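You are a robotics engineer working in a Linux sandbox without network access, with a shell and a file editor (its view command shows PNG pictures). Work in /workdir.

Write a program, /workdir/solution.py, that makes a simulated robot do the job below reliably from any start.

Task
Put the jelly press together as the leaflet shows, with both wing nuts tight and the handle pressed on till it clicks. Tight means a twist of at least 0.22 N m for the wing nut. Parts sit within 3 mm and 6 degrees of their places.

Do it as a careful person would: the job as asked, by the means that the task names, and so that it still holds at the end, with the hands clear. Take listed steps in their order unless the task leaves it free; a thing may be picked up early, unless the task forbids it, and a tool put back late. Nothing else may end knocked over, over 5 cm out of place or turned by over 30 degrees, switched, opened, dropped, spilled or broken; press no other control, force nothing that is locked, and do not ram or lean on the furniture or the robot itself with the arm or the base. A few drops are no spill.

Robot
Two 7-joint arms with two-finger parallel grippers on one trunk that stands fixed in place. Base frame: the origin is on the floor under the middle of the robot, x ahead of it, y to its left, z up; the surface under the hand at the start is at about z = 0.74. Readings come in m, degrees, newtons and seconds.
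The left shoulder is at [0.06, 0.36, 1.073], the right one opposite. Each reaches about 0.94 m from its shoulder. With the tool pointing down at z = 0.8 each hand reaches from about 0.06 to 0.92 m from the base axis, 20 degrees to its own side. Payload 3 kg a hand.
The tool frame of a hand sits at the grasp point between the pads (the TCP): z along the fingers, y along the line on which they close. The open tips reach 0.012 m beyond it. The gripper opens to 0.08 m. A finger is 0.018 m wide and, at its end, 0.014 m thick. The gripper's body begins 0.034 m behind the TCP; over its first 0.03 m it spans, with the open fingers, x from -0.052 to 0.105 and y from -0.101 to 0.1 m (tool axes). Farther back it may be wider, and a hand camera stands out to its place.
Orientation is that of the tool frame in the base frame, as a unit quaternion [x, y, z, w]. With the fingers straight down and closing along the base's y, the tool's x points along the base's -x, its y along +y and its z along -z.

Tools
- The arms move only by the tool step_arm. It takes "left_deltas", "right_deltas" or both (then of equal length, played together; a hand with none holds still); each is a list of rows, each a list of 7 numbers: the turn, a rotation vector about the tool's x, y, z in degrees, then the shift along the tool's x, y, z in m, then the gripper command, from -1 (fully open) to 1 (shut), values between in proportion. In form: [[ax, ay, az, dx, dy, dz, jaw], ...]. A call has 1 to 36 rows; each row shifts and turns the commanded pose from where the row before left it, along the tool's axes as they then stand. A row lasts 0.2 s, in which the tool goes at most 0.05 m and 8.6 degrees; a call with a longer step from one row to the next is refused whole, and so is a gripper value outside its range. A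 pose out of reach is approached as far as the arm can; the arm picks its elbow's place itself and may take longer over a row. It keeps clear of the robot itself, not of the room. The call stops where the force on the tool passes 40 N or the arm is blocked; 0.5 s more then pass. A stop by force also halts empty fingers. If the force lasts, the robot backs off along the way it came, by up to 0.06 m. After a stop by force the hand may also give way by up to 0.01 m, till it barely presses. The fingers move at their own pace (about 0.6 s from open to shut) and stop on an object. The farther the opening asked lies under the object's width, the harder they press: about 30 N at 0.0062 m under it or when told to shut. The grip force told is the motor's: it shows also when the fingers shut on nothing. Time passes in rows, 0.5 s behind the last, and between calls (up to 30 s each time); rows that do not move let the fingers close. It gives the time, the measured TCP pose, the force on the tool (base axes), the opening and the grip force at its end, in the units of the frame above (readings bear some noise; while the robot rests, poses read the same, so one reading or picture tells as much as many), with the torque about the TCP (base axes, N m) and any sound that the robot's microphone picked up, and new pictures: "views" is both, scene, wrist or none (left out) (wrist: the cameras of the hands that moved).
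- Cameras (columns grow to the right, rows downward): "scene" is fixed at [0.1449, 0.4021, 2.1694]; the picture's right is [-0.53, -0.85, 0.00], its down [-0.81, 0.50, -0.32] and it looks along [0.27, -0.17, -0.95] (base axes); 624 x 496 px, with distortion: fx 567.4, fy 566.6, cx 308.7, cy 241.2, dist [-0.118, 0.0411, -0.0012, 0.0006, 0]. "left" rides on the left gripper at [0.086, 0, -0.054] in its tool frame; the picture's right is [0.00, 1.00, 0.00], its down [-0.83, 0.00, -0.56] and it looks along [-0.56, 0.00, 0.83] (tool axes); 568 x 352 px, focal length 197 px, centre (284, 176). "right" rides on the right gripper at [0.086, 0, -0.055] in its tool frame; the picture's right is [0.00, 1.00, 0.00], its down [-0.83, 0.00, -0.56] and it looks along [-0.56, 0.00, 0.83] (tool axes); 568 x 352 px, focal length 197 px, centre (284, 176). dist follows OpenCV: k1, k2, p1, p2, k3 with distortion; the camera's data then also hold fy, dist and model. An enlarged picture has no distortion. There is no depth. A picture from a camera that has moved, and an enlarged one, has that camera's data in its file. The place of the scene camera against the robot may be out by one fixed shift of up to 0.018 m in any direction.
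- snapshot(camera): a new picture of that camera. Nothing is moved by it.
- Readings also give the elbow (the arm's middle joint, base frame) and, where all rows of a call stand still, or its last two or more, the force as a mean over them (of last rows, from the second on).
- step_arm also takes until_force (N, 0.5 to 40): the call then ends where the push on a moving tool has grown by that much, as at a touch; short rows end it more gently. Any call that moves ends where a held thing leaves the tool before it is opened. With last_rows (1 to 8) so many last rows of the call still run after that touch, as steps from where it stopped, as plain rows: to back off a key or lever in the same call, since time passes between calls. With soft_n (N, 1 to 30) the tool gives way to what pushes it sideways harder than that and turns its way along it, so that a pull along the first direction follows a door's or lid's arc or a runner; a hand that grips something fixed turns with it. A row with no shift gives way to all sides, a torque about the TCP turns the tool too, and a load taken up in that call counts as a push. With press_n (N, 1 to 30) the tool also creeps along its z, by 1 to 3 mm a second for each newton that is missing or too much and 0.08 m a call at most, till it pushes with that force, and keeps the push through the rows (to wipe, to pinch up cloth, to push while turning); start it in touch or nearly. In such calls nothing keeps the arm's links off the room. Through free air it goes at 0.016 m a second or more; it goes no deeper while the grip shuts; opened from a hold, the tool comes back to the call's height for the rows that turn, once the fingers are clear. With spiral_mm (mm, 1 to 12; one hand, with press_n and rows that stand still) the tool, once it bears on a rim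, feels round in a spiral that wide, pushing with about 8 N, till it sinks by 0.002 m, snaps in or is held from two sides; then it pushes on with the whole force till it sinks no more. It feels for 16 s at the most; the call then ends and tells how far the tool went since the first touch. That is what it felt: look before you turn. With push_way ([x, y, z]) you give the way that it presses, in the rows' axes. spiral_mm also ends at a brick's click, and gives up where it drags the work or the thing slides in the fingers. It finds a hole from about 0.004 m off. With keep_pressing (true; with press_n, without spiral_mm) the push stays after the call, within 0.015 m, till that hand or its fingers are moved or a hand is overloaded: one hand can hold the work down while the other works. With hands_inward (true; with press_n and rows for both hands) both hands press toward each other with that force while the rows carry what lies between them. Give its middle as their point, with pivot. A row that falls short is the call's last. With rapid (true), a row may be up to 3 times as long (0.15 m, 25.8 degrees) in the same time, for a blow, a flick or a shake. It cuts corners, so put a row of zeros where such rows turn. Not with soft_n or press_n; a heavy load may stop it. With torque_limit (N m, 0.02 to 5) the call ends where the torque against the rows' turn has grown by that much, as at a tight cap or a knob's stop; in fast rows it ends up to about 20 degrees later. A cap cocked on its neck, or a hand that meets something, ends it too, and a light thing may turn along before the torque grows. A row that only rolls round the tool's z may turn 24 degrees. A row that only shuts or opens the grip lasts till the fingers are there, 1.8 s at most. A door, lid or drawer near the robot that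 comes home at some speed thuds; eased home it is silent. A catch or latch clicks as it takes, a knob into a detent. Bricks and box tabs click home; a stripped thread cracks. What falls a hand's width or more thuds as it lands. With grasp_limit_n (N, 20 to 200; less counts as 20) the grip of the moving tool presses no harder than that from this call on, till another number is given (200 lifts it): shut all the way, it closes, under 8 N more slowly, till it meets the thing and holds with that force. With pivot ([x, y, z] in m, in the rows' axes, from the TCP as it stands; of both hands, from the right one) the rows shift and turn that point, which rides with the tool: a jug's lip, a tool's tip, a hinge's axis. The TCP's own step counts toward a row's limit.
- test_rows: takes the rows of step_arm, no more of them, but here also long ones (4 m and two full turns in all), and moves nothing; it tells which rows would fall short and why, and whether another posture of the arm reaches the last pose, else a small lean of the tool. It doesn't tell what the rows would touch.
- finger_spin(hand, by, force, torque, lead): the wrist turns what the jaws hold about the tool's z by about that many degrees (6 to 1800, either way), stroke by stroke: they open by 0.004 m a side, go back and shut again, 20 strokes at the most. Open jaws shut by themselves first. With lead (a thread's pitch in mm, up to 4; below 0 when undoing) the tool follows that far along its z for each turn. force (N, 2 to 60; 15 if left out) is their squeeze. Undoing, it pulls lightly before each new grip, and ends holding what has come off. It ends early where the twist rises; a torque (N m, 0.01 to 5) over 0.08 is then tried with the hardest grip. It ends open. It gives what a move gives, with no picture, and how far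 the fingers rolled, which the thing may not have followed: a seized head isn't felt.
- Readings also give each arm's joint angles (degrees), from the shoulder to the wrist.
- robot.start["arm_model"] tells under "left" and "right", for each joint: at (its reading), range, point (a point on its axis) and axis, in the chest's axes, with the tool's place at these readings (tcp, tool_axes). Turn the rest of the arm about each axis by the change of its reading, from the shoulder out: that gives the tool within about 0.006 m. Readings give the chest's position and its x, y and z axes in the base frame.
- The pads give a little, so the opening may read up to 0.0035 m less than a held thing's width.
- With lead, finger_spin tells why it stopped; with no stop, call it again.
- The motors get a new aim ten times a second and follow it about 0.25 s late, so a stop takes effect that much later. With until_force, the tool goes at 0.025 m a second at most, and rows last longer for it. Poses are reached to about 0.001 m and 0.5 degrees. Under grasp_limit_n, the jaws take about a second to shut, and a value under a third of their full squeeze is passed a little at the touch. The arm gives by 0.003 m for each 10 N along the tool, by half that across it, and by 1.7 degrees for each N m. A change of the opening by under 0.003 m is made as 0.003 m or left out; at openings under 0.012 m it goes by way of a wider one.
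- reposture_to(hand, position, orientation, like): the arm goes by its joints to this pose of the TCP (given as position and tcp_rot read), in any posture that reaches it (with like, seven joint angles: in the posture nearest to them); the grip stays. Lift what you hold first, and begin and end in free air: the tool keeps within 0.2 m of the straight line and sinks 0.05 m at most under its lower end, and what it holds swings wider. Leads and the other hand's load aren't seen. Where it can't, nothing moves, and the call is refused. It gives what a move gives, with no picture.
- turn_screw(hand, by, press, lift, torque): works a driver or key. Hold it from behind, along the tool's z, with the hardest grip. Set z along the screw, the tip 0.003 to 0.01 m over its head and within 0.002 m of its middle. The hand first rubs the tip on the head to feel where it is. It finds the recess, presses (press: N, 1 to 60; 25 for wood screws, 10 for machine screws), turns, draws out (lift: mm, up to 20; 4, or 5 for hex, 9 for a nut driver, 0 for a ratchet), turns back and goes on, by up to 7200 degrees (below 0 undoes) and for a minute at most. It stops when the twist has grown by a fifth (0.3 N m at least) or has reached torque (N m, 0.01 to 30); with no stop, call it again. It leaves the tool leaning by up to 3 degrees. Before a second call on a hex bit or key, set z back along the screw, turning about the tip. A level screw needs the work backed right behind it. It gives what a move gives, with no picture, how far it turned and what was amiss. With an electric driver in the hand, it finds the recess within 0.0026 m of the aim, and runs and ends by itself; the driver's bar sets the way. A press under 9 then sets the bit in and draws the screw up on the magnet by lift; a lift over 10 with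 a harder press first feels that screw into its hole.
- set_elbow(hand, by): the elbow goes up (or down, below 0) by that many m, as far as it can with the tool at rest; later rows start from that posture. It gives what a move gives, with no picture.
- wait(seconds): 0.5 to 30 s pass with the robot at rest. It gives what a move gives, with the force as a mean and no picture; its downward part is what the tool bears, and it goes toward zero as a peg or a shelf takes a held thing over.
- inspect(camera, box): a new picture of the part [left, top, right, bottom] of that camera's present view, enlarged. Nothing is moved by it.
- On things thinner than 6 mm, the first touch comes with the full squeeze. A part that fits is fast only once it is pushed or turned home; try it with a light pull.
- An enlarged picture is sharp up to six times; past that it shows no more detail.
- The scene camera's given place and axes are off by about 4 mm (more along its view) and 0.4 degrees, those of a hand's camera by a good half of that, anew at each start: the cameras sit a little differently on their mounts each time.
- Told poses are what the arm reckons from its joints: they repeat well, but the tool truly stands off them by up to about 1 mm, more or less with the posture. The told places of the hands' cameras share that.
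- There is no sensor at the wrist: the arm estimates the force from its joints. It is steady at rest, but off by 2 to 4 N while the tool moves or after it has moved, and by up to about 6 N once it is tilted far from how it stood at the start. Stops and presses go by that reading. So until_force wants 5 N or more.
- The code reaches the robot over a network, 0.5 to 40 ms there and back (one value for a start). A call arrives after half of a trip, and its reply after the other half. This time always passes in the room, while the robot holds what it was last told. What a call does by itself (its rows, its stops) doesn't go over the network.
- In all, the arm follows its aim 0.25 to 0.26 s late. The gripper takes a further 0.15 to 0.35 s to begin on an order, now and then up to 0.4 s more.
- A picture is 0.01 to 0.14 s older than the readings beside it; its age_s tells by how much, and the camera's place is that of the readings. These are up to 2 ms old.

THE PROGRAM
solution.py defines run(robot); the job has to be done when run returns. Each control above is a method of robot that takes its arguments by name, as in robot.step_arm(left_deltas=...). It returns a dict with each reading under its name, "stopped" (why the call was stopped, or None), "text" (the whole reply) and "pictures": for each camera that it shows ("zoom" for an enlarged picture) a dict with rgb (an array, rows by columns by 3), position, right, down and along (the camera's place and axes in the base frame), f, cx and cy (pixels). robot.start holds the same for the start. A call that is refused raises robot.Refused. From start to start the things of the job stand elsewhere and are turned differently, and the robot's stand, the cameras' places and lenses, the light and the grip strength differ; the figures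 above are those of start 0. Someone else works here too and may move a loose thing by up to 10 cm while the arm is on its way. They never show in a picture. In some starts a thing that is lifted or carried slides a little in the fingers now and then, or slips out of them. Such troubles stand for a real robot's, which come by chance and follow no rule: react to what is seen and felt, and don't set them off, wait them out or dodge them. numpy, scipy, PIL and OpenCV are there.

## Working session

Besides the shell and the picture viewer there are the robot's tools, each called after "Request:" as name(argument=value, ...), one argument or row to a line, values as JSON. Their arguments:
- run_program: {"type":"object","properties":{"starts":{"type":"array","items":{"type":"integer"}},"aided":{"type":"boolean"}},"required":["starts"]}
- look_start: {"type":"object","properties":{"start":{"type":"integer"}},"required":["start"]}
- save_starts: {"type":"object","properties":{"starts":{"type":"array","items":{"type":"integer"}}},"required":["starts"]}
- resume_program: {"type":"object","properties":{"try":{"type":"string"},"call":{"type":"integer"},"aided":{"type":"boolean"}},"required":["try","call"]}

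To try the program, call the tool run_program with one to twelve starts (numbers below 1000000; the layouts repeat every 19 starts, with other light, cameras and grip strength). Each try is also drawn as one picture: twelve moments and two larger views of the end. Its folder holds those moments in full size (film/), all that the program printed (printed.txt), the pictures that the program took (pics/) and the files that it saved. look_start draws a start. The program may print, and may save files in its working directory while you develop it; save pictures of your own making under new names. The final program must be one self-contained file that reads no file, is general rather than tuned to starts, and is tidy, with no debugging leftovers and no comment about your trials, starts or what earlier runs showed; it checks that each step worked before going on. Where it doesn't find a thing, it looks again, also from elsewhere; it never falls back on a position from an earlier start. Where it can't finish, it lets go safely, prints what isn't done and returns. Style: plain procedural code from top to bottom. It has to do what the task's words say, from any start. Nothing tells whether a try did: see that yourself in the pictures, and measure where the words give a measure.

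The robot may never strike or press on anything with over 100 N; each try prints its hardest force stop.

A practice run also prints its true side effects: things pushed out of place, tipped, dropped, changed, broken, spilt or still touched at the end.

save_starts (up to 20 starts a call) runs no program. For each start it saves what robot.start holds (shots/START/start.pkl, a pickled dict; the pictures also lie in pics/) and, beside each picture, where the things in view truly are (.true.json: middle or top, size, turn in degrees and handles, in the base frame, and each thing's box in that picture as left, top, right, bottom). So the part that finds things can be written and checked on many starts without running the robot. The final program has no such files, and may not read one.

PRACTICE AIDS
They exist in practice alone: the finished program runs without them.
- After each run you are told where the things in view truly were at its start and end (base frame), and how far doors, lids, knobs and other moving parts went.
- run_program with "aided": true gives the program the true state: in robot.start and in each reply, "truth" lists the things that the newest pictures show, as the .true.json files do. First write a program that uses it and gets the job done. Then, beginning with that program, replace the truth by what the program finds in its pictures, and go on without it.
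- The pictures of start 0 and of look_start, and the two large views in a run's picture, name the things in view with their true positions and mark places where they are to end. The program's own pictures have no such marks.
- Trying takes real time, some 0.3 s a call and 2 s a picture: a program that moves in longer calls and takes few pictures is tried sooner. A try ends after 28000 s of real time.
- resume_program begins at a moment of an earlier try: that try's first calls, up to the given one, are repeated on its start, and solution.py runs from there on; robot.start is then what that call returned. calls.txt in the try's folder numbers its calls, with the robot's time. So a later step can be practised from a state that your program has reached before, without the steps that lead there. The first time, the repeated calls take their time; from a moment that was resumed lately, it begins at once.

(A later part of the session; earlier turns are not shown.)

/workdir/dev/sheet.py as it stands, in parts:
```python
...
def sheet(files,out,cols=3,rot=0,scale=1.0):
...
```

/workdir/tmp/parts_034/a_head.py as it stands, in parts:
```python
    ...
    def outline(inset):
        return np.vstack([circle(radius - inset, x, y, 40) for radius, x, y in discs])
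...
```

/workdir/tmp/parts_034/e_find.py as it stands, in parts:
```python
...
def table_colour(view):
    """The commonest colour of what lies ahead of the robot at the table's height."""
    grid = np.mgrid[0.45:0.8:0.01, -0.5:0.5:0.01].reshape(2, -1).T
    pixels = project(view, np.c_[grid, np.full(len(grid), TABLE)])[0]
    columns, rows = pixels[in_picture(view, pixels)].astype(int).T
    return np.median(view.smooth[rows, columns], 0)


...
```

```bash
cd /workdir && cut -c1-170 runs/034_start3/log.txt | head -60; ls runs/034_start3 | grep -v pkl | head -40
```

```text
   7 left mount (-0.8 0.2 -0.9) 0.98
  15 right mount (-3.1 -2.1 3.0) 1.00
  18 search base 1.76 0.95 [0.6494 -0.0023 0.7397 h-92 t0]
  18 search leaflet 1.25 0.93 [0.8770 0.0279 0.7418 h1 t0]
  18 search rack 1.56 0.93 [0.4531 -0.3116 0.7400 h-1 t0]
  18 search pan 0.24 0.12 [0.4252 -0.0000 0.7400 h-31 t0]
  19   zoomed 0.26 0.08 [0.4261 0.0093 0.7401 h-119 t0]
  19 search beam 1.71 0.98 [0.6303 -0.4874 0.7589 h9 t0]
  19 search rest 1.58 0.95 [0.6554 -0.4201 0.7401 h-0 t0]
  19 search ram 0.00 0.00 None
  19 search hoop 1.42 0.99 [0.6386 -0.2065 0.7399 h41 t0]
  20   zoomed 1.42 0.99 [0.6386 -0.2065 0.7399 h41 t0]
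  20 search cup 0.00 0.00 None
  20 search handle 1.73 0.99 [0.6052 -0.3316 0.7400 h11 t0]
  20 search nut 1.49 1.00 [0.7921 -0.0602 0.7543 h67 t124]
  21   zoomed 1.76 0.97 [0.8030 -0.0632 0.7490 h-95 t89]
  21 search nut 0.00 0.00 None
  35 search pan 0.26 0.17 [0.4269 -0.1202 0.7397 h-146 t0]
  36   zoomed 0.26 0.17 [0.4269 -0.1202 0.7397 h-146 t0]
  36 search ram 0.00 0.00 None
  36 search cup 0.00 0.00 None
  36 search nut 0.00 0.00 None
  50 search pan 0.34 0.27 [0.5537 -0.1310 0.7398 h-54 t0]
  51   zoomed 0.34 0.27 [0.5537 -0.1310 0.7398 h-54 t0]
  51 search ram 0.00 0.00 None
  51 search cup 0.00 0.00 None
  51 search nut 0.00 0.00 None
  51 SETBACK the cup isn't in sight
  65 search pan 0.26 0.18 [0.4239 -0.1306 0.7399 h-46 t0]
  66   zoomed 0.26 0.18 [0.4239 -0.1306 0.7399 h-46 t0]
  66 search ram 0.00 0.00 None
  66 search cup 0.00 0.00 None
  66 search nut 0.00 0.00 None
  80 search pan 0.27 0.19 [0.4236 -0.1367 0.7397 h-52 t0]
  81   zoomed 0.27 0.19 [0.4236 -0.1367 0.7397 h-52 t0]
  81 search ram 0.00 0.00 None
  81 search cup 0.00 0.00 None
  81 search nut 0.00 0.00 None
  95 search pan 0.24 0.14 [0.4335 -0.0007 0.7393 h69 t0]
  96   zoomed 0.27 0.08 [0.4371 -0.0227 0.7400 h-136 t0]
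  96 search ram 0.00 0.00 None
  96 search cup 0.00 0.00 None
  96 search nut 0.00 0.00 None
  96 SETBACK the cup isn't in sight
 110 search pan 0.23 0.12 [0.4242 -0.0241 0.7400 h-36 t0]
 111   zoomed 0.25 0.10 [0.4259 -0.0024 0.7402 h61 t0]
 111 search ram 0.00 0.00 None
 111 search cup 0.00 0.00 None
 111 search nut 0.00 0.00 None
 125 search pan 0.22 0.13 [0.4343 0.0012 0.7396 h67 t0]
 126   zoomed 0.25 0.06 [0.5021 -0.0972 0.7400 h140 t0]
 126 search ram 0.00 0.00 None
 126 search cup 0.00 0.00 None
 126 search nut 0.00 0.00 None
 140 search pan 0.23 0.14 [0.4338 -0.0007 0.7391 h68 t0]
 141   zoomed 0.27 0.08 [0.4374 -0.0205 0.7402 h-135 t0]
 141 search ram 0.00 0.00 None
 141 search cup 0.00 0.00 None
 141 search nut 0.00 0.00 None
 141 SETBACK the cup isn't in sight
calls.txt
film
film.png
log.txt
pics
printed.txt
s0008_survey.jpg
s0010_survey.jpg
s0016_survey.jpg
s0018_survey.jpg
s0026_survey.jpg
s0028_survey.jpg
s0033_survey.jpg
s0035_survey.jpg
s0041_survey.jpg
s0043_survey.jpg
s0048_survey.jpg
s0050_survey.jpg
s0056_survey.jpg
s0058_survey.jpg
s0063_survey.jpg
s0065_survey.jpg
s0071_survey.jpg
s0073_survey.jpg
s0078_survey.jpg
s0080_survey.jpg
s0086_survey.jpg
s0088_survey.jpg
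s0093_survey.jpg
s0095_survey.jpg
s0101_survey.jpg
s0103_survey.jpg
s0108_survey.jpg
s0110_survey.jpg
s0116_survey.jpg
s0118_survey.jpg
s0123_survey.jpg
s0125_survey.jpg
s0131_survey.jpg
s0133_survey.jpg
```

View /workdir/runs/034_start1/film.png

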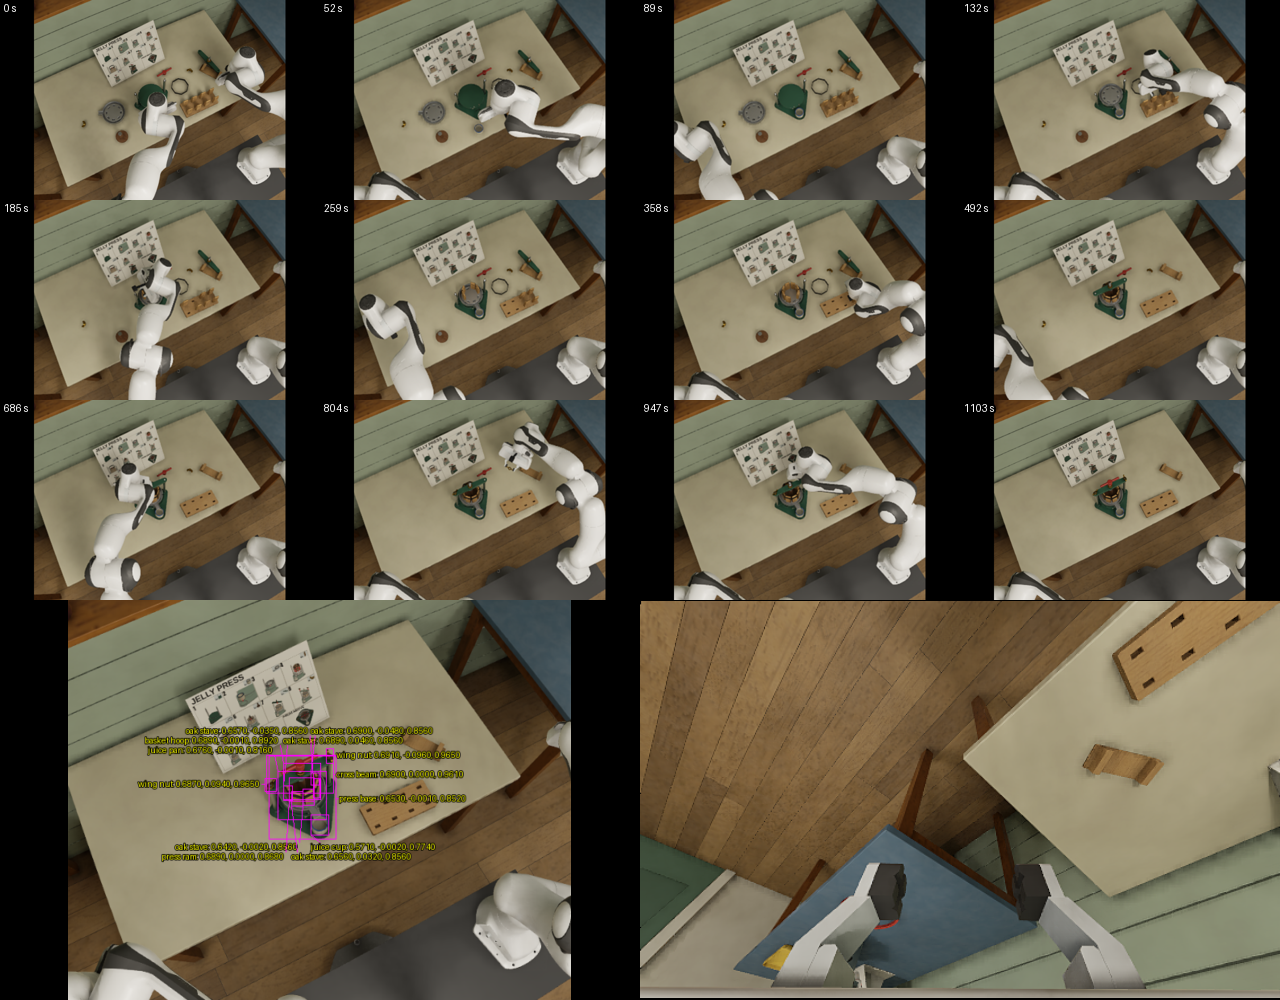

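```bash
cd /workdir/dev && python - <<'E'
from lib import *
ims=[]
for r in ('034_start3','029_start3'):
    job=loadc(sorted(glob.glob(f'/workdir/runs/{r}/c0*.pkl'))[0]); print(r,job.outline.round(2).tolist(),[a.white for a in job.arms])
    for f in sorted(glob.glob(f'/workdir/runs/{r}/p0*.pkl'))[1:3]:
        v,j=loadp(f); print(v.name,v.white,table_colour(v)); ims+= [v.rgb,oddsim(v)]
sheet(ims,2)
E
```

```text
034_start3 [[1.100000023841858, 0.25], [0.8999999761581421, 0.25], [0.8799999952316284, 0.23999999463558197], [0.4099999964237213, 0.029999999329447746], [0.3799999952316284, -0.05999999865889549], [0.3700000047683716, -0.17000000178813934], [0.36000001430511475, -0.36000001430511475], [0.36000001430511475, -0.5699999928474426], [0.36000001430511475, -0.5699999928474426], [0.36000001430511475, -0.6000000238418579], [0.36000001430511475, -0.6000000238418579], [0.36000001430511475, -0.6100000143051147], [0.36000001430511475, -0.6200000047683716], [0.36000001430511475, -0.6200000047683716], [0.3700000047683716, -0.6499999761581421], [0.3799999952316284, -0.6600000262260437], [0.38999998569488525, -0.6700000166893005], [0.41999998688697815, -0.6899999976158142], [0.4300000071525574, -0.699999988079071], [0.44999998807907104, -0.699999988079071], [0.46000000834465027, -0.699999988079071], [0.47999998927116394, -0.699999988079071], [0.49000000953674316, -0.699999988079071], [1.100000023841858, -0.699999988079071]] [array([114.10438, 111.18546,  96.97561], dtype=float32), array([120.7652  , 105.84961 ,  83.732834], dtype=float32)]
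034_start3/p0008 [114.10438 111.18546  96.97561] [168.75475 160.91687 132.0845 ]
034_start3/p0010 [114.10438 111.18546  96.97561] [148.43861 140.02008 114.14653]
029_start3 [[1.100000023841858, 0.6899999976158142], [0.5199999809265137, 0.6899999976158142], [0.5099999904632568, 0.6899999976158142], [0.5, 0.6899999976158142], [0.49000000953674316, 0.6899999976158142], [0.47999998927116394, 0.6800000071525574], [0.46000000834465027, 0.6700000166893005], [0.4099999964237213, 0.6299999952316284], [0.3799999952316284, 0.6000000238418579], [0.3700000047683716, 0.6000000238418579], [0.3700000047683716, 0.5899999737739563], [0.36000001430511475, 0.10999999940395355], [0.36000001430511475, -0.5299999713897705], [0.36000001430511475, -0.5400000214576721], [0.36000001430511475, -0.550000011920929], [0.36000001430511475, -0.5600000023841858], [0.36000001430511475, -0.5899999737739563], [0.36000001430511475, -0.6299999952316284], [0.36000001430511475, -0.6499999761581421], [0.36000001430511475, -0.6700000166893005], [0.36000001430511475, -0.6800000071525574], [0.36000001430511475, -0.6800000071525574], [0.3700000047683716, -0.6899999976158142], [0.3700000047683716, -0.6899999976158142], [0.3799999952316284, -0.699999988079071], [0.38999998569488525, -0.699999988079071], [0.46000000834465027, -0.699999988079071], [0.7900000214576721, -0.699999988079071], [1.100000023841858, -0.699999988079071]] [array([114.10438, 111.18546,  96.97561], dtype=float32), array([119.81711, 106.18904,  84.8255 ], dtype=float32)]
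029_start3/p0008 [114.10438 111.18546  96.97561] [168.75185 160.84166 132.04568]
029_start3/p0010 [114.10438 111.18546  96.97561] [148.36017  140.24675  114.693756]
```

View /workdir/tmp/s.png

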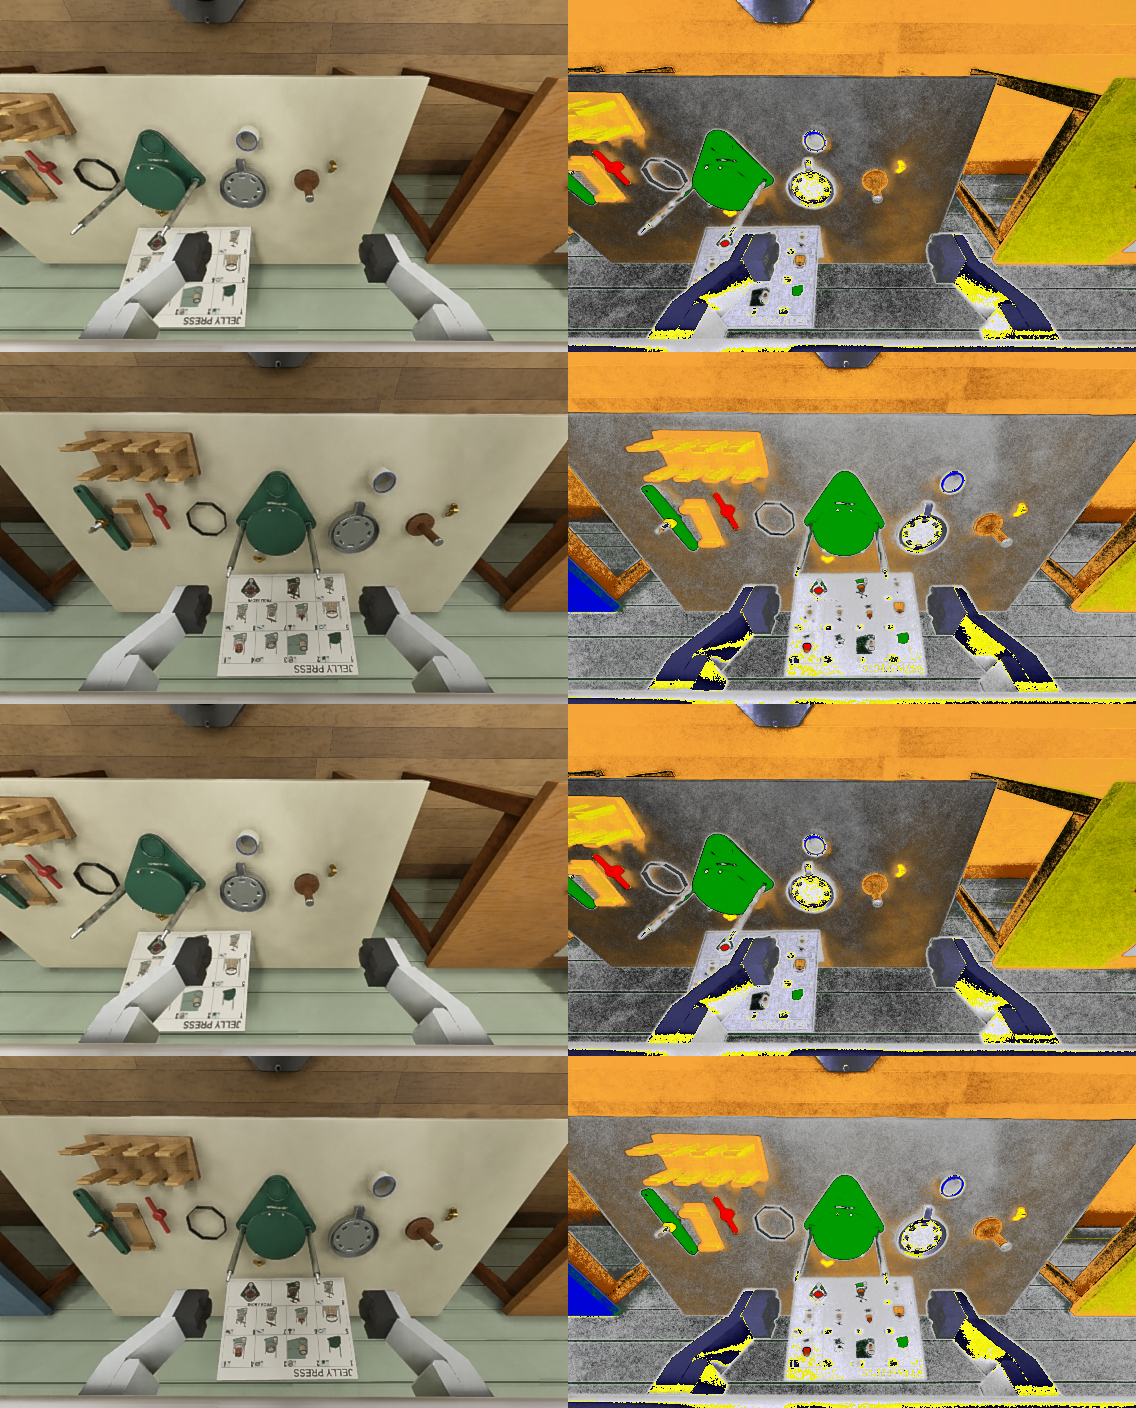

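```bash
cd /workdir/dev && cat colours2.py | head -40; python - <<'E'
from lib import *
np.set_printoptions(precision=2,suppress=True)
def tone(c,w):
    l=np.log((c+20)/(w+20)); return np.array([l[0]-l[1],l[2]-l[1],l.mean()])
for r in sorted(glob.glob('/workdir/runs/0[23][489]_start*')):
    F=sorted(glob.glob(f'{r}/p0*.pkl'))[:6]
    if len(F)<6: continue
    out=[]
    for k in (0,3):
        V=[loadp(f)[0] for f in F[k:k+3]]
        w=table_colour(V[1]); out+=[V[0].side[0],w.round(),tone(V[0].white,w),tone(table_colour(V[2]),w)]
    print(r[-11:],*out)
E
```

```text
from colours import *
import colours
def feats(v):
    L=np.log(v.rgb.astype(np.float32)+20)
    g=np.mgrid[0.45:0.8:0.01,-0.5:0.6:0.01].reshape(2,-1).T; p=project(v,np.c_[g,np.full(len(g),0.74)])[0]; p=p[in_picture(v,p)].astype(int)
    L-=np.median(L[p[:,1],p[:,0]],0)
    return np.dstack([L[...,0]-L[...,1],L[...,2]-L[...,1],L.mean(2)])
D={n:[] for n in names}
for r in sorted(glob.glob('/workdir/runs/01[23]_*')):
    for f in sorted(glob.glob(r+'/v_*.pkl')):
        v=load(f); th=[]
        for t in v.truth:
            if t['name'] in SH and t['tilt']==0:
                s,o=SH[t['name']]; th.append(SimpleNamespace(shape=s,pose=shift(*t['centre'])@turn(z=t['yaw'])@o,name=t['name']))
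        for t in th:
            if t.name!='oak stave': t.pose,sup=fit([v],t.shape,t.pose,np.zeros((0,3,3)),[0.004,0.004,0.001,0,0,1],0.004)
        lab=render(v,th); F=feats(v)
        def zone(x0,x1,y0,y1,z=0.74,k=0):
            g=np.mgrid[x0:x1:0.003,y0:y1:0.003].reshape(2,-1).T; p=project(v,np.c_[g,z+k*(g[:,0]-x0)])[0]; p=p[in_picture(v,p)].astype(int)
            mm=np.zeros(F.shape[:2],bool); mm[p[:,1],p[:,0]]=1; return mm
        for k,n in enumerate(names):
            m=(lab==k).astype(np.uint8)
            if n not in('blue','black'): m=cv2.erode(m,np.ones((3,3)))
            m=m>0
            if n=='none': m&=zone(0.45,0.8,-0.5,0.6)&(np.abs(F[...,0])<0.06)
            if n=='black': m&=F[...,2]<-0.7
            if n=='blue': m&=F[...,1]>0.17
            if n=='paper': m=zone(0.93,1.0,0.05,0.25,0.83,1.85)&(lab==0)&(F[...,2]>-0.15)
            if n=='red': m=zone(0.45,0.95,-0.5,0.3)&(lab==0)&(F[...,0]>0.3)&(F[...,1]>-0.08)&(F[...,2]>-0.9)
            if n!='brass': D[n].append(F[m])
        for t in v.truth:
            if t['name']=='wing nut':
                p=project(v,np.array(t['centre']))[0]
                if in_picture(v,p,8):
                    x,y=p.round().astype(int); w=F[y-5:y+6,x-5:x+6].reshape(-1,3); D['brass'].append(w[np.argsort(w[:,1])[:35]])
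for n in D:
    X=np.vstack(D[n]); o=np.argsort(X[:,2]); N=len(X)
    if n in('red','green'): o=np.argsort(-np.abs(X[:,0]))
    if n=='blue': o=np.argsort(-X[:,1])
    print(n,N,*[np.median(X[o[int(a*N):int(b*N)]],0).round(2) for a,b in((.01,.08),(.4,.6),(.92,.99))],X[o[int(.4*N):int(.6*N)]].std(0).round(3))Traceback (most recent call last):
  File "<stdin>", line 11, in <module>
AttributeError: 'types.SimpleNamespace' object has no attribute 'side'. Did you mean: 'size'?
```

```bash
cd /workdir/dev && python - <<'E'
from lib import *
np.set_printoptions(precision=2,suppress=True)
def tone(c,w):
    l=np.log((c+20)/(w+20)); return np.array([l[0]-l[1],l[2]-l[1],l.mean()])
for r in sorted(glob.glob('/workdir/runs/0[23][489]_start*')):
    F=sorted(glob.glob(f'{r}/p0*.pkl'))[:6]
    if len(F)<6 or '024' in r: continue
    out=[]
    for k in (0,3):
        V=[loadp(f)[0] for f in F[k:k+3]]
        w=table_colour(V[1]); out+=['|',w.round(),tone(V[0].white,w),tone(table_colour(V[2]),w)]
    print(r[-11:],*out)
E
```

```text
Traceback (most recent call last):
  File "<stdin>", line 11, in <module>
  File "<stdin>", line 4, in tone
TypeError: unsupported operand type(s) for +: 'NoneType' and 'int'
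```

```bash
cd /workdir/dev && python - <<'E'
from lib import *
np.set_printoptions(precision=2,suppress=True)
def tone(c,w):
    l=np.log((c+20)/(w+20)); return np.array([l[0]-l[1],l[2]-l[1],l.mean()])
for r in sorted(glob.glob('/workdir/runs/0[23][489]_start*')):
    F=sorted(glob.glob(f'{r}/p0*.pkl'))[:6]
    if len(F)<6 or '024' in r: continue
    out=[]
    for k in (0,3):
        V=[loadp(f)[0] for f in F[k:k+3]]
        w=table_colour(V[1]); out+=['|',w.round(),tone(V[1].white,w),tone(table_colour(V[2]),w)]
    print(r[-11:],*out)
E
```

```text
/028_start1 | [147. 135. 104.] [-0.02  0.02 -0.25] [ 0.01 -0.   -0.02] | [152. 139. 110.] [ 0.04 -0.03 -0.3 ] [-0.01 -0.   -0.02]
/028_start3 | [169. 161. 132.] [-0.02  0.05 -0.31] [ 0.01 -0.   -0.12] | [154. 147. 121.] [ 0.07 -0.02 -0.27] [ 0.    0.   -0.08]
/028_start5 | [135. 123. 102.] [-0.04  0.01 -0.11] [-0.01  0.   -0.07] | [140. 132. 113.] [-0.02  0.01  0.07] [-0.   -0.   -0.14]
/028_start7 | [179. 159. 125.] [-0.02  0.01 -0.01] [ 0.   -0.01 -0.1 ] | [165. 153. 126.] [-0.01 -0.    0.  ] [-0.01 -0.01  0.01]
/029_start0 | [185. 164. 129.] [-0.01 -0.01 -0.15] [-0.01  0.01 -0.01] | [192. 179. 147.] [ 0.01 -0.02 -0.05] [ 0.01 -0.01 -0.1 ]
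029_start10 | [167. 148. 117.] [-0.01 -0.02 -0.11] [ 0.   -0.01 -0.11] | [170. 155. 122.] [-0.   -0.   -0.01] [-0.   -0.01 -0.02]
029_start11 | [187. 170. 140.] [-0.02 -0.   -0.18] [ 0.   -0.01 -0.09] | [175. 159. 131.] [-0.01 -0.01 -0.01] [-0.    0.    0.02]
029_start13 | [160. 150. 127.] [-0.01 -0.02 -0.1 ] [-0.   -0.01  0.01] | [185. 174. 147.] [ 0.   -0.01  0.03] [ 0.   -0.01 -0.03]
029_start14 | [148. 149. 127.] [ 0.   -0.   -0.08] [ 0.   -0.   -0.16] | [176. 169. 138.] [ 0.   -0.01 -0.  ] [ 0.   -0.01 -0.12]
029_start15 | [154. 143. 113.] [-0.01 -0.    0.04] [ 0.01 -0.   -0.06] | [141. 128. 100.] [-0.01  0.   -0.06] [-0.01  0.    0.07]
029_start17 | [157. 147. 125.] [ 0.   -0.01 -0.08] [ 0.01 -0.01 -0.07] | [165. 158. 134.] [ 0.   -0.01 -0.07] [ 0.   -0.   -0.16]
029_start18 | [159. 154. 128.] [-0.01 -0.   -0.04] [0.   0.   0.02] | [150. 137. 111.] [ 0.04 -0.06 -0.17] [ 0.01 -0.   -0.04]
/029_start3 | [169. 161. 132.] [-0.02  0.06 -0.31] [ 0.01 -0.   -0.12] | [154. 147. 122.] [ 0.06 -0.02 -0.27] [ 0.   -0.   -0.09]
/029_start4 | [138. 128. 100.] [-0.03 -0.   -0.06] [-0.01 -0.    0.01] | [136. 128. 101.] [-0.   -0.    0.06] [ 0.   -0.01  0.03]
/029_start6 | [155. 142. 112.] [ 0.02 -0.01 -0.19] [ 0.   -0.01 -0.02] | [169. 158. 126.] [-0.   -0.01  0.01] [ 0.   -0.01 -0.02]
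/029_start8 | [132. 121.  92.] [-0.01  0.    0.04] [ 0.   -0.    0.01] | [149. 136. 107.] [-0.01 -0.   -0.01] [-0.   -0.01 -0.03]
/034_start0 | [181. 161. 127.] [-0.01 -0.01 -0.05] [-0.01  0.   -0.01] | [184. 171. 140.] [ 0.01 -0.02 -0.04] [ 0.01 -0.01 -0.13]
/034_start1 | [147. 135. 104.] [-0.03  0.01 -0.24] [ 0.   -0.   -0.01] | [153. 141. 111.] [ 0.04 -0.04 -0.27] [-0.   -0.   -0.03]
034_start12 | [167. 153. 121.] [ 0.   -0.02 -0.16] [-0.01 -0.   -0.11] | [176. 166. 137.] [ 0.   -0.01 -0.08] [ 0.   -0.01 -0.08]
034_start13 | [159. 149. 126.] [-0.01 -0.02 -0.08] [-0.01 -0.01  0.02] | [185. 174. 147.] [ 0.   -0.01  0.04] [ 0.   -0.01 -0.03]
034_start16 | [136. 126.  99.] [-0.   -0.   -0.07] [ 0.   -0.   -0.01] | [128. 119.  93.] [ 0.   -0.    0.05] [ 0.   -0.01 -0.01]
034_start17 | [157. 147. 125.] [ 0.   -0.01 -0.08] [ 0.01 -0.01 -0.06] | [156. 150. 127.] [ 0.   -0.01  0.02] [ 0.   -0.   -0.12]
/034_start2 | [160. 149. 121.] [ 0.   -0.01  0.03] [-0.   -0.    0.06] | [172. 166. 138.] [ 0.   -0.01 -0.04] [ 0.   -0.   -0.03]
/034_start3 | [169. 161. 132.] [-0.02  0.06 -0.31] [ 0.01 -0.   -0.12] | [154. 147. 122.] [ 0.07 -0.03 -0.27] [ 0.   -0.   -0.08]
/034_start5 | [135. 123. 102.] [-0.03  0.01 -0.1 ] [-0.01  0.   -0.07] | [140. 132. 113.] [-0.02  0.    0.07] [-0.01 -0.   -0.14]
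/034_start7 | [179. 158. 125.] [-0.02  0.01 -0.01] [-0.   -0.01 -0.1 ] | [165. 153. 126.] [-0.01 -0.01  0.  ] [-0.01 -0.01  0.01]
/034_start8 | [132. 121.  92.] [-0.01  0.    0.04] [ 0.   -0.01  0.02] | [149. 137. 107.] [-0.01 -0.   -0.01] [-0.   -0.01 -0.03]
/034_start9 | [151. 129.  93.] [-0.05  0.06 -0.19] [-0.01  0.   -0.04] | [154. 139. 103.] [-0.01 -0.01 -0.11] [ 0.   -0.01 -0.08]
```

```bash
cd /workdir && for s in 2 9 12 8 5; do echo "=== $s"; grep -n -B7 -A6 SETBACK runs/034_start$s/log.txt | cut -d- -f2- | cut -c1-150; done
```

```text
=== 2
 466 gripped nut 41.60 40.50 (-0.8 0.1 -0.2 0.2 0.0 0.1)
 471   load 0.70 (0.5 -0.2 -1.6 0.1 0.7 -0.5)
 474   above (-0.1 -0.6 0.4 -0.1 -0.1 0.1)
 475   down (1.7 -0.5 -0.6 0.1 -0.2 0.0) (-0.4 3.3 4.5)
 477 PLAN nut 0.88 left 41.60 0.00 True [0.5840 -0.0600 0.7580 h150 t180]
 485 look_at nut 1.74 0.92 (0.6 -0.2 -0.6 -0.7 -0.4 -3.4)
 488   between 0.02 (1.8 0.4 0.3 -0.1 0.3 0.1)
241: 488 SETBACK the nut isn't between the fingers
 503 search nut 1.22 0.98 [0.6032 -0.0125 0.7400 h35 t1]
 504   zoomed 1.59 0.98 [0.6062 -0.0116 0.7400 h29 t1]
 504 PLAN nut 1.33 left 41.60 0.00 True [0.6059 -0.0115 0.7581 h119 t179]
 511 look_at nut 1.75 0.93 (-0.8 1.1 -0.6 -0.2 0.5 -0.6)
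 514   between 0.85 (0.5 -0.7 -0.1 0.4 0.1 0.2)
 515 gripped nut 41.60 41.30 (-0.8 -0.8 -0.0 -0.1 -0.1 0.3)
=== 9
  45   seated 0.95 (-0.6 0.3 0.7 0.3 0.1 -0.6)
  45 PLAN pan 8.18 left 26.40 3.00 True [0.5733 0.3238 0.7561 h1 t180]
  50 look_at pan 1.69 0.94 (5.0 -0.7 0.5 0.1 -0.1 -0.0)
  53   between 0.88 (-0.7 0.0 0.1 0.3 -0.4 0.1)
  55 gripped pan 26.40 26.40 (1.6 -0.4 0.0 0.0 -0.3 -0.1)
  59   load 0.86 (0.9 1.7 0.1 -0.6 -1.2 -0.3)
  62   load 0.88 (-0.2 0.2 -0.1 0.2 -0.0 0.2)
37:  63 SETBACK the seat of the pan is hidden
  72 PLAN pan 10.34 left 26.40 3.00 False [0.3307 0.6207 1.1502 h-135 t179]
  77   load 0.91 (-0.4 0.4 0.2 -0.1 -0.6 -0.0)
  80   above (0.4 0.1 -0.3 -0.1 0.1 -0.2)
  81   down (-0.2 -0.1 -0.3 -0.2 0.2 -0.1) (0.9 -0.8 -3.8)
  83 PLAN pan 0.66 left 26.40 0.00 True [0.7663 0.4766 0.7560 h-150 t180]
  88 look_at pan 1.39 0.86 (-2.1 1.0 -0.5 -0.0 0.1 0.2)
-
 523 gripped nut 41.60 41.40 (-0.3 -1.1 -0.7 0.2 0.0 0.0)
 528   load 0.78 (1.3 2.4 -1.8 -0.3 -1.5 -0.4)
 531   above (0.0 0.0 0.3 -0.1 0.3 0.1)
 532   down (1.0 0.3 -0.5 -0.2 0.3 0.0) (0.9 2.7 3.3)
 534 PLAN nut 1.68 left 41.60 0.00 True [0.4600 -0.0120 0.7580 h-150 t180]
 540 look_at nut 1.70 0.92 (12.2 -5.6 -0.4 -0.5 -0.6 -1.6)
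 543   between 0.03 (2.0 0.4 0.2 -0.1 0.3 0.2)
254: 543 SETBACK the nut isn't between the fingers
 558 search nut 1.39 0.99 [0.4456 0.0739 0.7399 h115 t0]
 559   zoomed 1.52 0.98 [0.4453 0.0735 0.7399 h115 t0]
 559 PLAN nut 1.26 right 41.60 0.00 True [0.4452 0.0736 0.7581 h-155 t180]
 563 look_at nut 1.71 0.94 (1.2 -0.0 -0.9 -0.3 -0.8 0.2)
 566   between 0.87 (0.1 -0.7 -0.4 -0.4 0.1 0.3)
 567 gripped nut 41.60 41.30 (-0.3 0.3 0.6 0.1 -0.1 -0.3)
=== 12
 374   place 0.87 (-1.5 0.3 0.9 -0.5 0.1 -0.7)
 374   seated 1.00 (1.2 -0.4 6.3 -0.1 -0.4 87.4)
 444   place 0.87 (0.4 -0.9 -0.4 -0.0 -0.1 0.3)
 444   seated 0.98 (-1.2 0.1 -0.6 -0.5 1.0 -62.1)
 444 PLAN nut 15.35 left 41.60 1.39 False [0.3845 0.2560 0.7568 h79 t156]
 449 look_at nut 1.55 0.89 (-2.6 -0.8 -0.1 0.1 -0.1 0.7)
 452   between 0.05 (2.0 -1.2 0.9 0.5 0.3 -0.3)
238: 452 SETBACK the nut isn't between the fingers
 467 search nut 1.39 0.90 [0.4504 0.1821 0.7493 h123 t89]
 468   zoomed 1.76 0.96 [0.4515 0.1869 0.7492 h125 t90]
 468 PLAN nut 29.93 right 16.00 4.56 False [0.4567 0.1935 0.7573 h-55 t134]
 473 look_at nut 1.77 0.95 (-1.0 -1.1 2.8 0.5 0.5 -0.9)
 476   between 0.91 (0.6 -0.5 -0.1 -0.2 -0.6 0.5)
 477 gripped nut 16.00 14.80 (0.5 -0.4 -1.9 0.1 -0.1 0.0)
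=== 8
 372   load 0.98 (-1.3 -0.6 0.3 -0.0 -0.0 0.4)
 375   above (-0.5 -0.4 -0.1 -0.2 0.0 0.0)
 376   down (-0.8 -0.5 -0.5 -0.2 0.0 0.0) (3.7 -1.4 1.6)
 378 PLAN nut 2.34 left 41.60 0.00 True [0.5000 0.3300 0.7580 h180 t180]
 383 look_at nut 0.57 0.23 (0.5 6.5 -0.2 2.8 -3.0 -32.9)
 383   again 1.69 0.90 (-12.7 5.7 -0.5 -0.6 0.5 0.7)
 386   between 0.03 (-1.9 0.8 0.1 -0.1 -0.7 -0.4)
226: 386 SETBACK the nut isn't between the fingers
 401 PLAN nut 2.67 right 41.60 0.00 True [0.4565 0.2764 0.7582 h-176 t179]
 406 look_at nut 1.71 0.92 (-0.2 -0.2 -0.3 0.1 -0.7 0.4)
 409   between 0.89 (0.3 -0.3 0.1 0.2 -0.1 -0.0)
 410 gripped nut 41.60 41.10 (-0.0 -0.1 0.6 -0.1 -0.1 -0.0)
 414   load 0.92 (-0.5 -0.1 -0.1 0.2 0.1 0.0)
 414   place 0.95 (-0.3 0.4 0.2 0.0 -0.0 -0.2)
=== 5
 269   above (0.1 0.8 -0.5 -0.2 -0.2 0.1)
 270   down (-0.2 0.0 -12.4 -0.2 -0.0 0.1) (0.0 -1.9 -0.5)
 273   place 0.88 (-0.2 -0.4 0.3 -0.0 0.0 -0.0)
 273   seated 0.82 (-0.3 0.4 -1.2 -0.0 -0.7 -0.2)
 273 PLAN ram 1.26 left 24.00 0.14 True [0.4340 0.3537 0.8329 h180 t165]
 277 look_at ram 1.70 0.89 (-0.8 -0.0 0.7 0.0 -0.5 -3.4)
 280   between 0.00 (0.9 0.3 0.0 -0.2 0.5 -0.0)
179: 280 SETBACK the ram isn't between the fingers
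 293 search ram 1.73 0.97 [0.4368 0.4099 0.7398 h-0 t0]
 293 PLAN ram 1.49 left 24.00 0.14 True [0.4368 0.4098 0.8329 h-135 t165]
 298 look_at ram 1.69 0.87 (0.0 0.8 0.4 0.3 -0.3 7.7)
 301   between 0.86 (-0.3 -0.2 -0.1 -0.4 0.1 0.0)
 302 gripped ram 24.00 23.20 (-0.2 0.3 -0.4 -0.1 -0.3 -0.1)
 306   load 0.84 (2.7 0.1 1.2 0.0 -0.4 0.0)
```

```bash
cd /workdir && for s in 16 0; do echo "=== $s"; grep -B6 -A4 SETBACK runs/034_start$s/log.txt | cut -c1-150; done; grep -h "pivot" runs/034_*/log.txt | tr '\n' ' '; grep -c REFUSED runs/034_*/log.txt | tr '\n' ' '; grep -h HEARD runs/034_*/log.txt | cut -c6- | sort | uniq -c
```

```text
=== 16
  22   zoomed 1.62 0.89 [0.8283 0.4525 0.7490 h-99 t89]
  22 PLAN cup 1.02 left 54.00 0.14 True [0.5115 0.3531 0.7800 h180 t165]
  28 look_at cup 1.76 0.95 (3.0 -2.5 -0.2 -0.0 -0.2 -1.0)
  31   between 0.92 (-0.3 -0.3 -0.2 -0.1 -0.1 0.4)
  32 gripped cup 54.00 52.80 (0.1 0.2 -0.5 -0.1 0.1 -0.1)
  34   STOP stopped in row 4 (left hand): the held thing left the tool; the commanded pose is now the measured one
  34 SETBACK the left hand didn't get through
  35 SETBACK the cup slipped out of the fingers
  49 search rest 1.04 0.86 [0.6316 -0.4603 0.7399 h153 t0]
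  49 PLAN cup 2.40 left 54.00 0.14 True [0.5087 0.3609 0.7800 h179 t165]
  55 look_at cup 1.74 0.94 (2.3 -1.2 -0.5 -0.0 -0.1 -0.4)
  58   between 0.91 (-0.2 -0.3 0.0 0.0 -0.1 0.1)
--
  71   place 0.77 (-0.2 0.3 -0.3 0.0 -0.1 -0.1)
  71   place 0.77 (-0.2 0.3 -0.3 0.0 -0.1 -0.1)
  71   place 0.77 (-0.2 0.3 -0.3 0.0 -0.1 -0.1)
  71   seated 0.95 (0.6 -0.1 0.7 -0.1 -0.3 -0.8)
  71 PLAN pan 1.47 left 26.40 0.00 True [0.5894 0.2908 0.7570 h180 t180]
  76 look_at pan 1.47 0.86 (-5.2 5.0 -0.6 0.2 0.0 -0.0)
  81 SETBACK the fingers don't get down to the pan
  96 search rest 1.04 0.83 [0.6324 -0.4605 0.7400 h153 t0]
  96 PLAN pan 2.49 left 26.40 0.00 True [0.6157 0.3137 0.7567 h-158 t180]
 103 look_at pan 1.10 0.60 (2.0 1.2 -0.7 0.0 0.1 -129.5)
 103   again 1.39 0.81 (2.0 1.1 -0.5 0.1 0.0 -15.9)
--
 231 PLAN stave 2.55 left 8.00 0.00 True [0.4586 -0.1933 0.8378 h85 t180]
 235 look_at stave 1.62 0.94 (0.1 -0.5 -0.3 -0.0 -0.0 -0.0)
 235   own 0.86 (-0.0 -0.0 0.0 0.0 0.0 -0.1)
 238   between 0.85 (0.2 0.6 0.5 0.0 -0.1 0.1)
 239 gripped stave 8.00 7.30 (-0.1 0.2 -0.1 0.0 -0.1 -0.0)
 241   STOP stopped in row 5 (left hand): the held thing left the tool; the commanded pose is now the measured one
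 241 SETBACK the stave slipped out of the fingers
 255 search rest 1.04 0.82 [0.6328 -0.4613 0.7400 h153 t0]
 255 PLAN stave 2.85 right 8.00 0.14 True [0.4598 -0.1892 0.8403 h-96 t165]
 258 look_at stave 1.40 0.91 (-1.2 -1.4 -1.9 -0.0 0.2 0.3)
 258   own 0.79 (0.0 0.2 0.0 -0.1 0.0 -0.3)
--
 510   seated 0.91 (-0.5 -0.1 -0.0 -0.4 -0.9 -10.4)
 510 PLAN nut 17.08 right 41.60 2.00 False [0.7030 -0.0977 0.7569 h70 t139]
 516 look_at nut 1.56 0.84 (3.5 -1.1 0.0 0.3 -0.2 1.7)
 519   between 0.89 (-0.3 -0.9 0.2 0.6 -0.2 -0.1)
 520 gripped nut 41.60 41.30 (-0.2 -0.1 -0.9 -0.2 -0.1 0.0)
 522   STOP stopped in row 4 (right hand): the held thing left the tool; the commanded pose is now the measured one
 522 SETBACK the right hand didn't get through
 523 SETBACK the nut slipped out of the fingers
 538 PLAN nut 17.48 right 41.60 2.00 False [0.7061 -0.0988 0.7569 h71 t139]
 543 look_at nut 1.70 0.89 (3.2 -0.6 -1.5 1.7 -10.3 -17.5)
 543 PLAN nut 20.73 right 41.60 3.56 False [0.7071 -0.0972 0.7561 h61 t129]
 548 look_at nut 1.59 0.94 (0.2 0.2 0.4 -2.0 0.2 0.2)
=== 0
 246   seated 0.88 (-0.2 -0.1 0.4 0.1 0.1 0.0)
 246 PLAN hoop 1.00 left 3.00 0.00 True [0.6740 -0.0910 0.7618 h120 t180]
 250 look_at hoop 1.14 0.86 (-1.3 -1.4 0.5 0.1 0.1 -0.2)
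 253   between 0.81 (-0.1 -0.2 0.3 0.0 0.3 0.2)
 254 gripped hoop 3.00 2.60 (-0.2 1.4 0.7 -0.0 -0.1 -0.0)
 256   STOP stopped in row 7 (left hand): the held thing left the tool; the commanded pose is now the measured one
 256 SETBACK the hoop slipped out of the fingers
 270 search leaflet 1.07 0.95 [0.8758 0.2125 0.7402 h1 t0]
 270 PLAN hoop 1.60 left 3.00 0.14 True [0.6931 -0.0202 0.7638 h-150 t165]
 277 look_at hoop 1.11 0.85 (2.1 1.5 0.7 -0.0 -0.1 0.1)
 280   between 0.78 (-0.3 -0.0 0.6 -0.1 0.1 -0.0)
 281 gripped hoop 3.00 2.60 (-0.1 0.2 0.1 -0.1 -0.2 0.1)
 282 SETBACK the hoop slipped out of the fingers
 283   STOP stopped in row 1 (left hand): the held thing left the tool; the commanded pose is now the measured one
 297 search leaflet 1.07 0.96 [0.8762 0.2126 0.7402 h1 t0]
 297 PLAN hoop 1.61 left 3.00 0.14 True [0.6746 -0.0904 0.7638 h120 t165]
 304 look_at hoop 1.14 0.86 (-2.8 0.5 -0.1 0.1 0.0 -0.1)
--
 410 PLAN nut 1.74 left 41.60 0.00 True [0.5380 0.3300 0.7580 h180 t180]
 415 look_at nut 1.73 0.93 (-2.3 -6.1 -0.9 -0.7 0.2 -2.6)
 418   between 0.88 (0.1 0.2 -0.0 0.1 -0.3 0.0)
 419 gripped nut 41.60 41.20 (-0.2 0.2 0.9 -0.3 0.0 -0.2)
 421   STOP stopped in row 7 (left hand): the held thing left the tool; the commanded pose is now the measured one
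 421   HEARD heard: thud
 421 SETBACK the left hand didn't get through
 422 SETBACK the nut slipped out of the fingers
 435 search leaflet 1.06 0.97 [0.8769 0.2127 0.7402 h1 t0]
 435 PLAN nut 2.41 left 41.60 0.00 True [0.5307 0.3103 0.7582 h-177 t179]
 442 look_at nut 0.75 0.30 (0.8 -0.7 -0.6 -0.1 -2.1 17.9)
 442   again 1.77 0.92 (1.6 6.6 8.6 92.4 4.3 -20.9)
 482   pivot (0.9 1.0)  361   pivot (0.3 -0.5)  489   pivot (1.8 0.2)  358   pivot (1.3 -0.4)  342   pivot (2.3 -0.4)  427   pivot (0.1 0.3)  388   pivot (0.4 0.4)  343   pivot (0.6 0.7)  407   pivot (-0.1 1.5)  354   pivot (0.2 0.7)  420   pivot (0.1 -0.1)  425   pivot (0.0 -1.4)  577   pivot (1.6 0.3) runs/034_start0/log.txt:1 runs/034_start1/log.txt:1 runs/034_start12/log.txt:0 runs/034_start13/log.txt:0 runs/034_start16/log.txt:0 runs/034_start17/log.txt:0 runs/034_start2/log.txt:0 runs/034_start3/log.txt:0 runs/034_start5/log.txt:0 runs/034_start7/log.txt:0 runs/034_start8/log.txt:0 runs/034_start9/log.txt:0      11   HEARD heard: snap
      1   HEARD heard: thud
```

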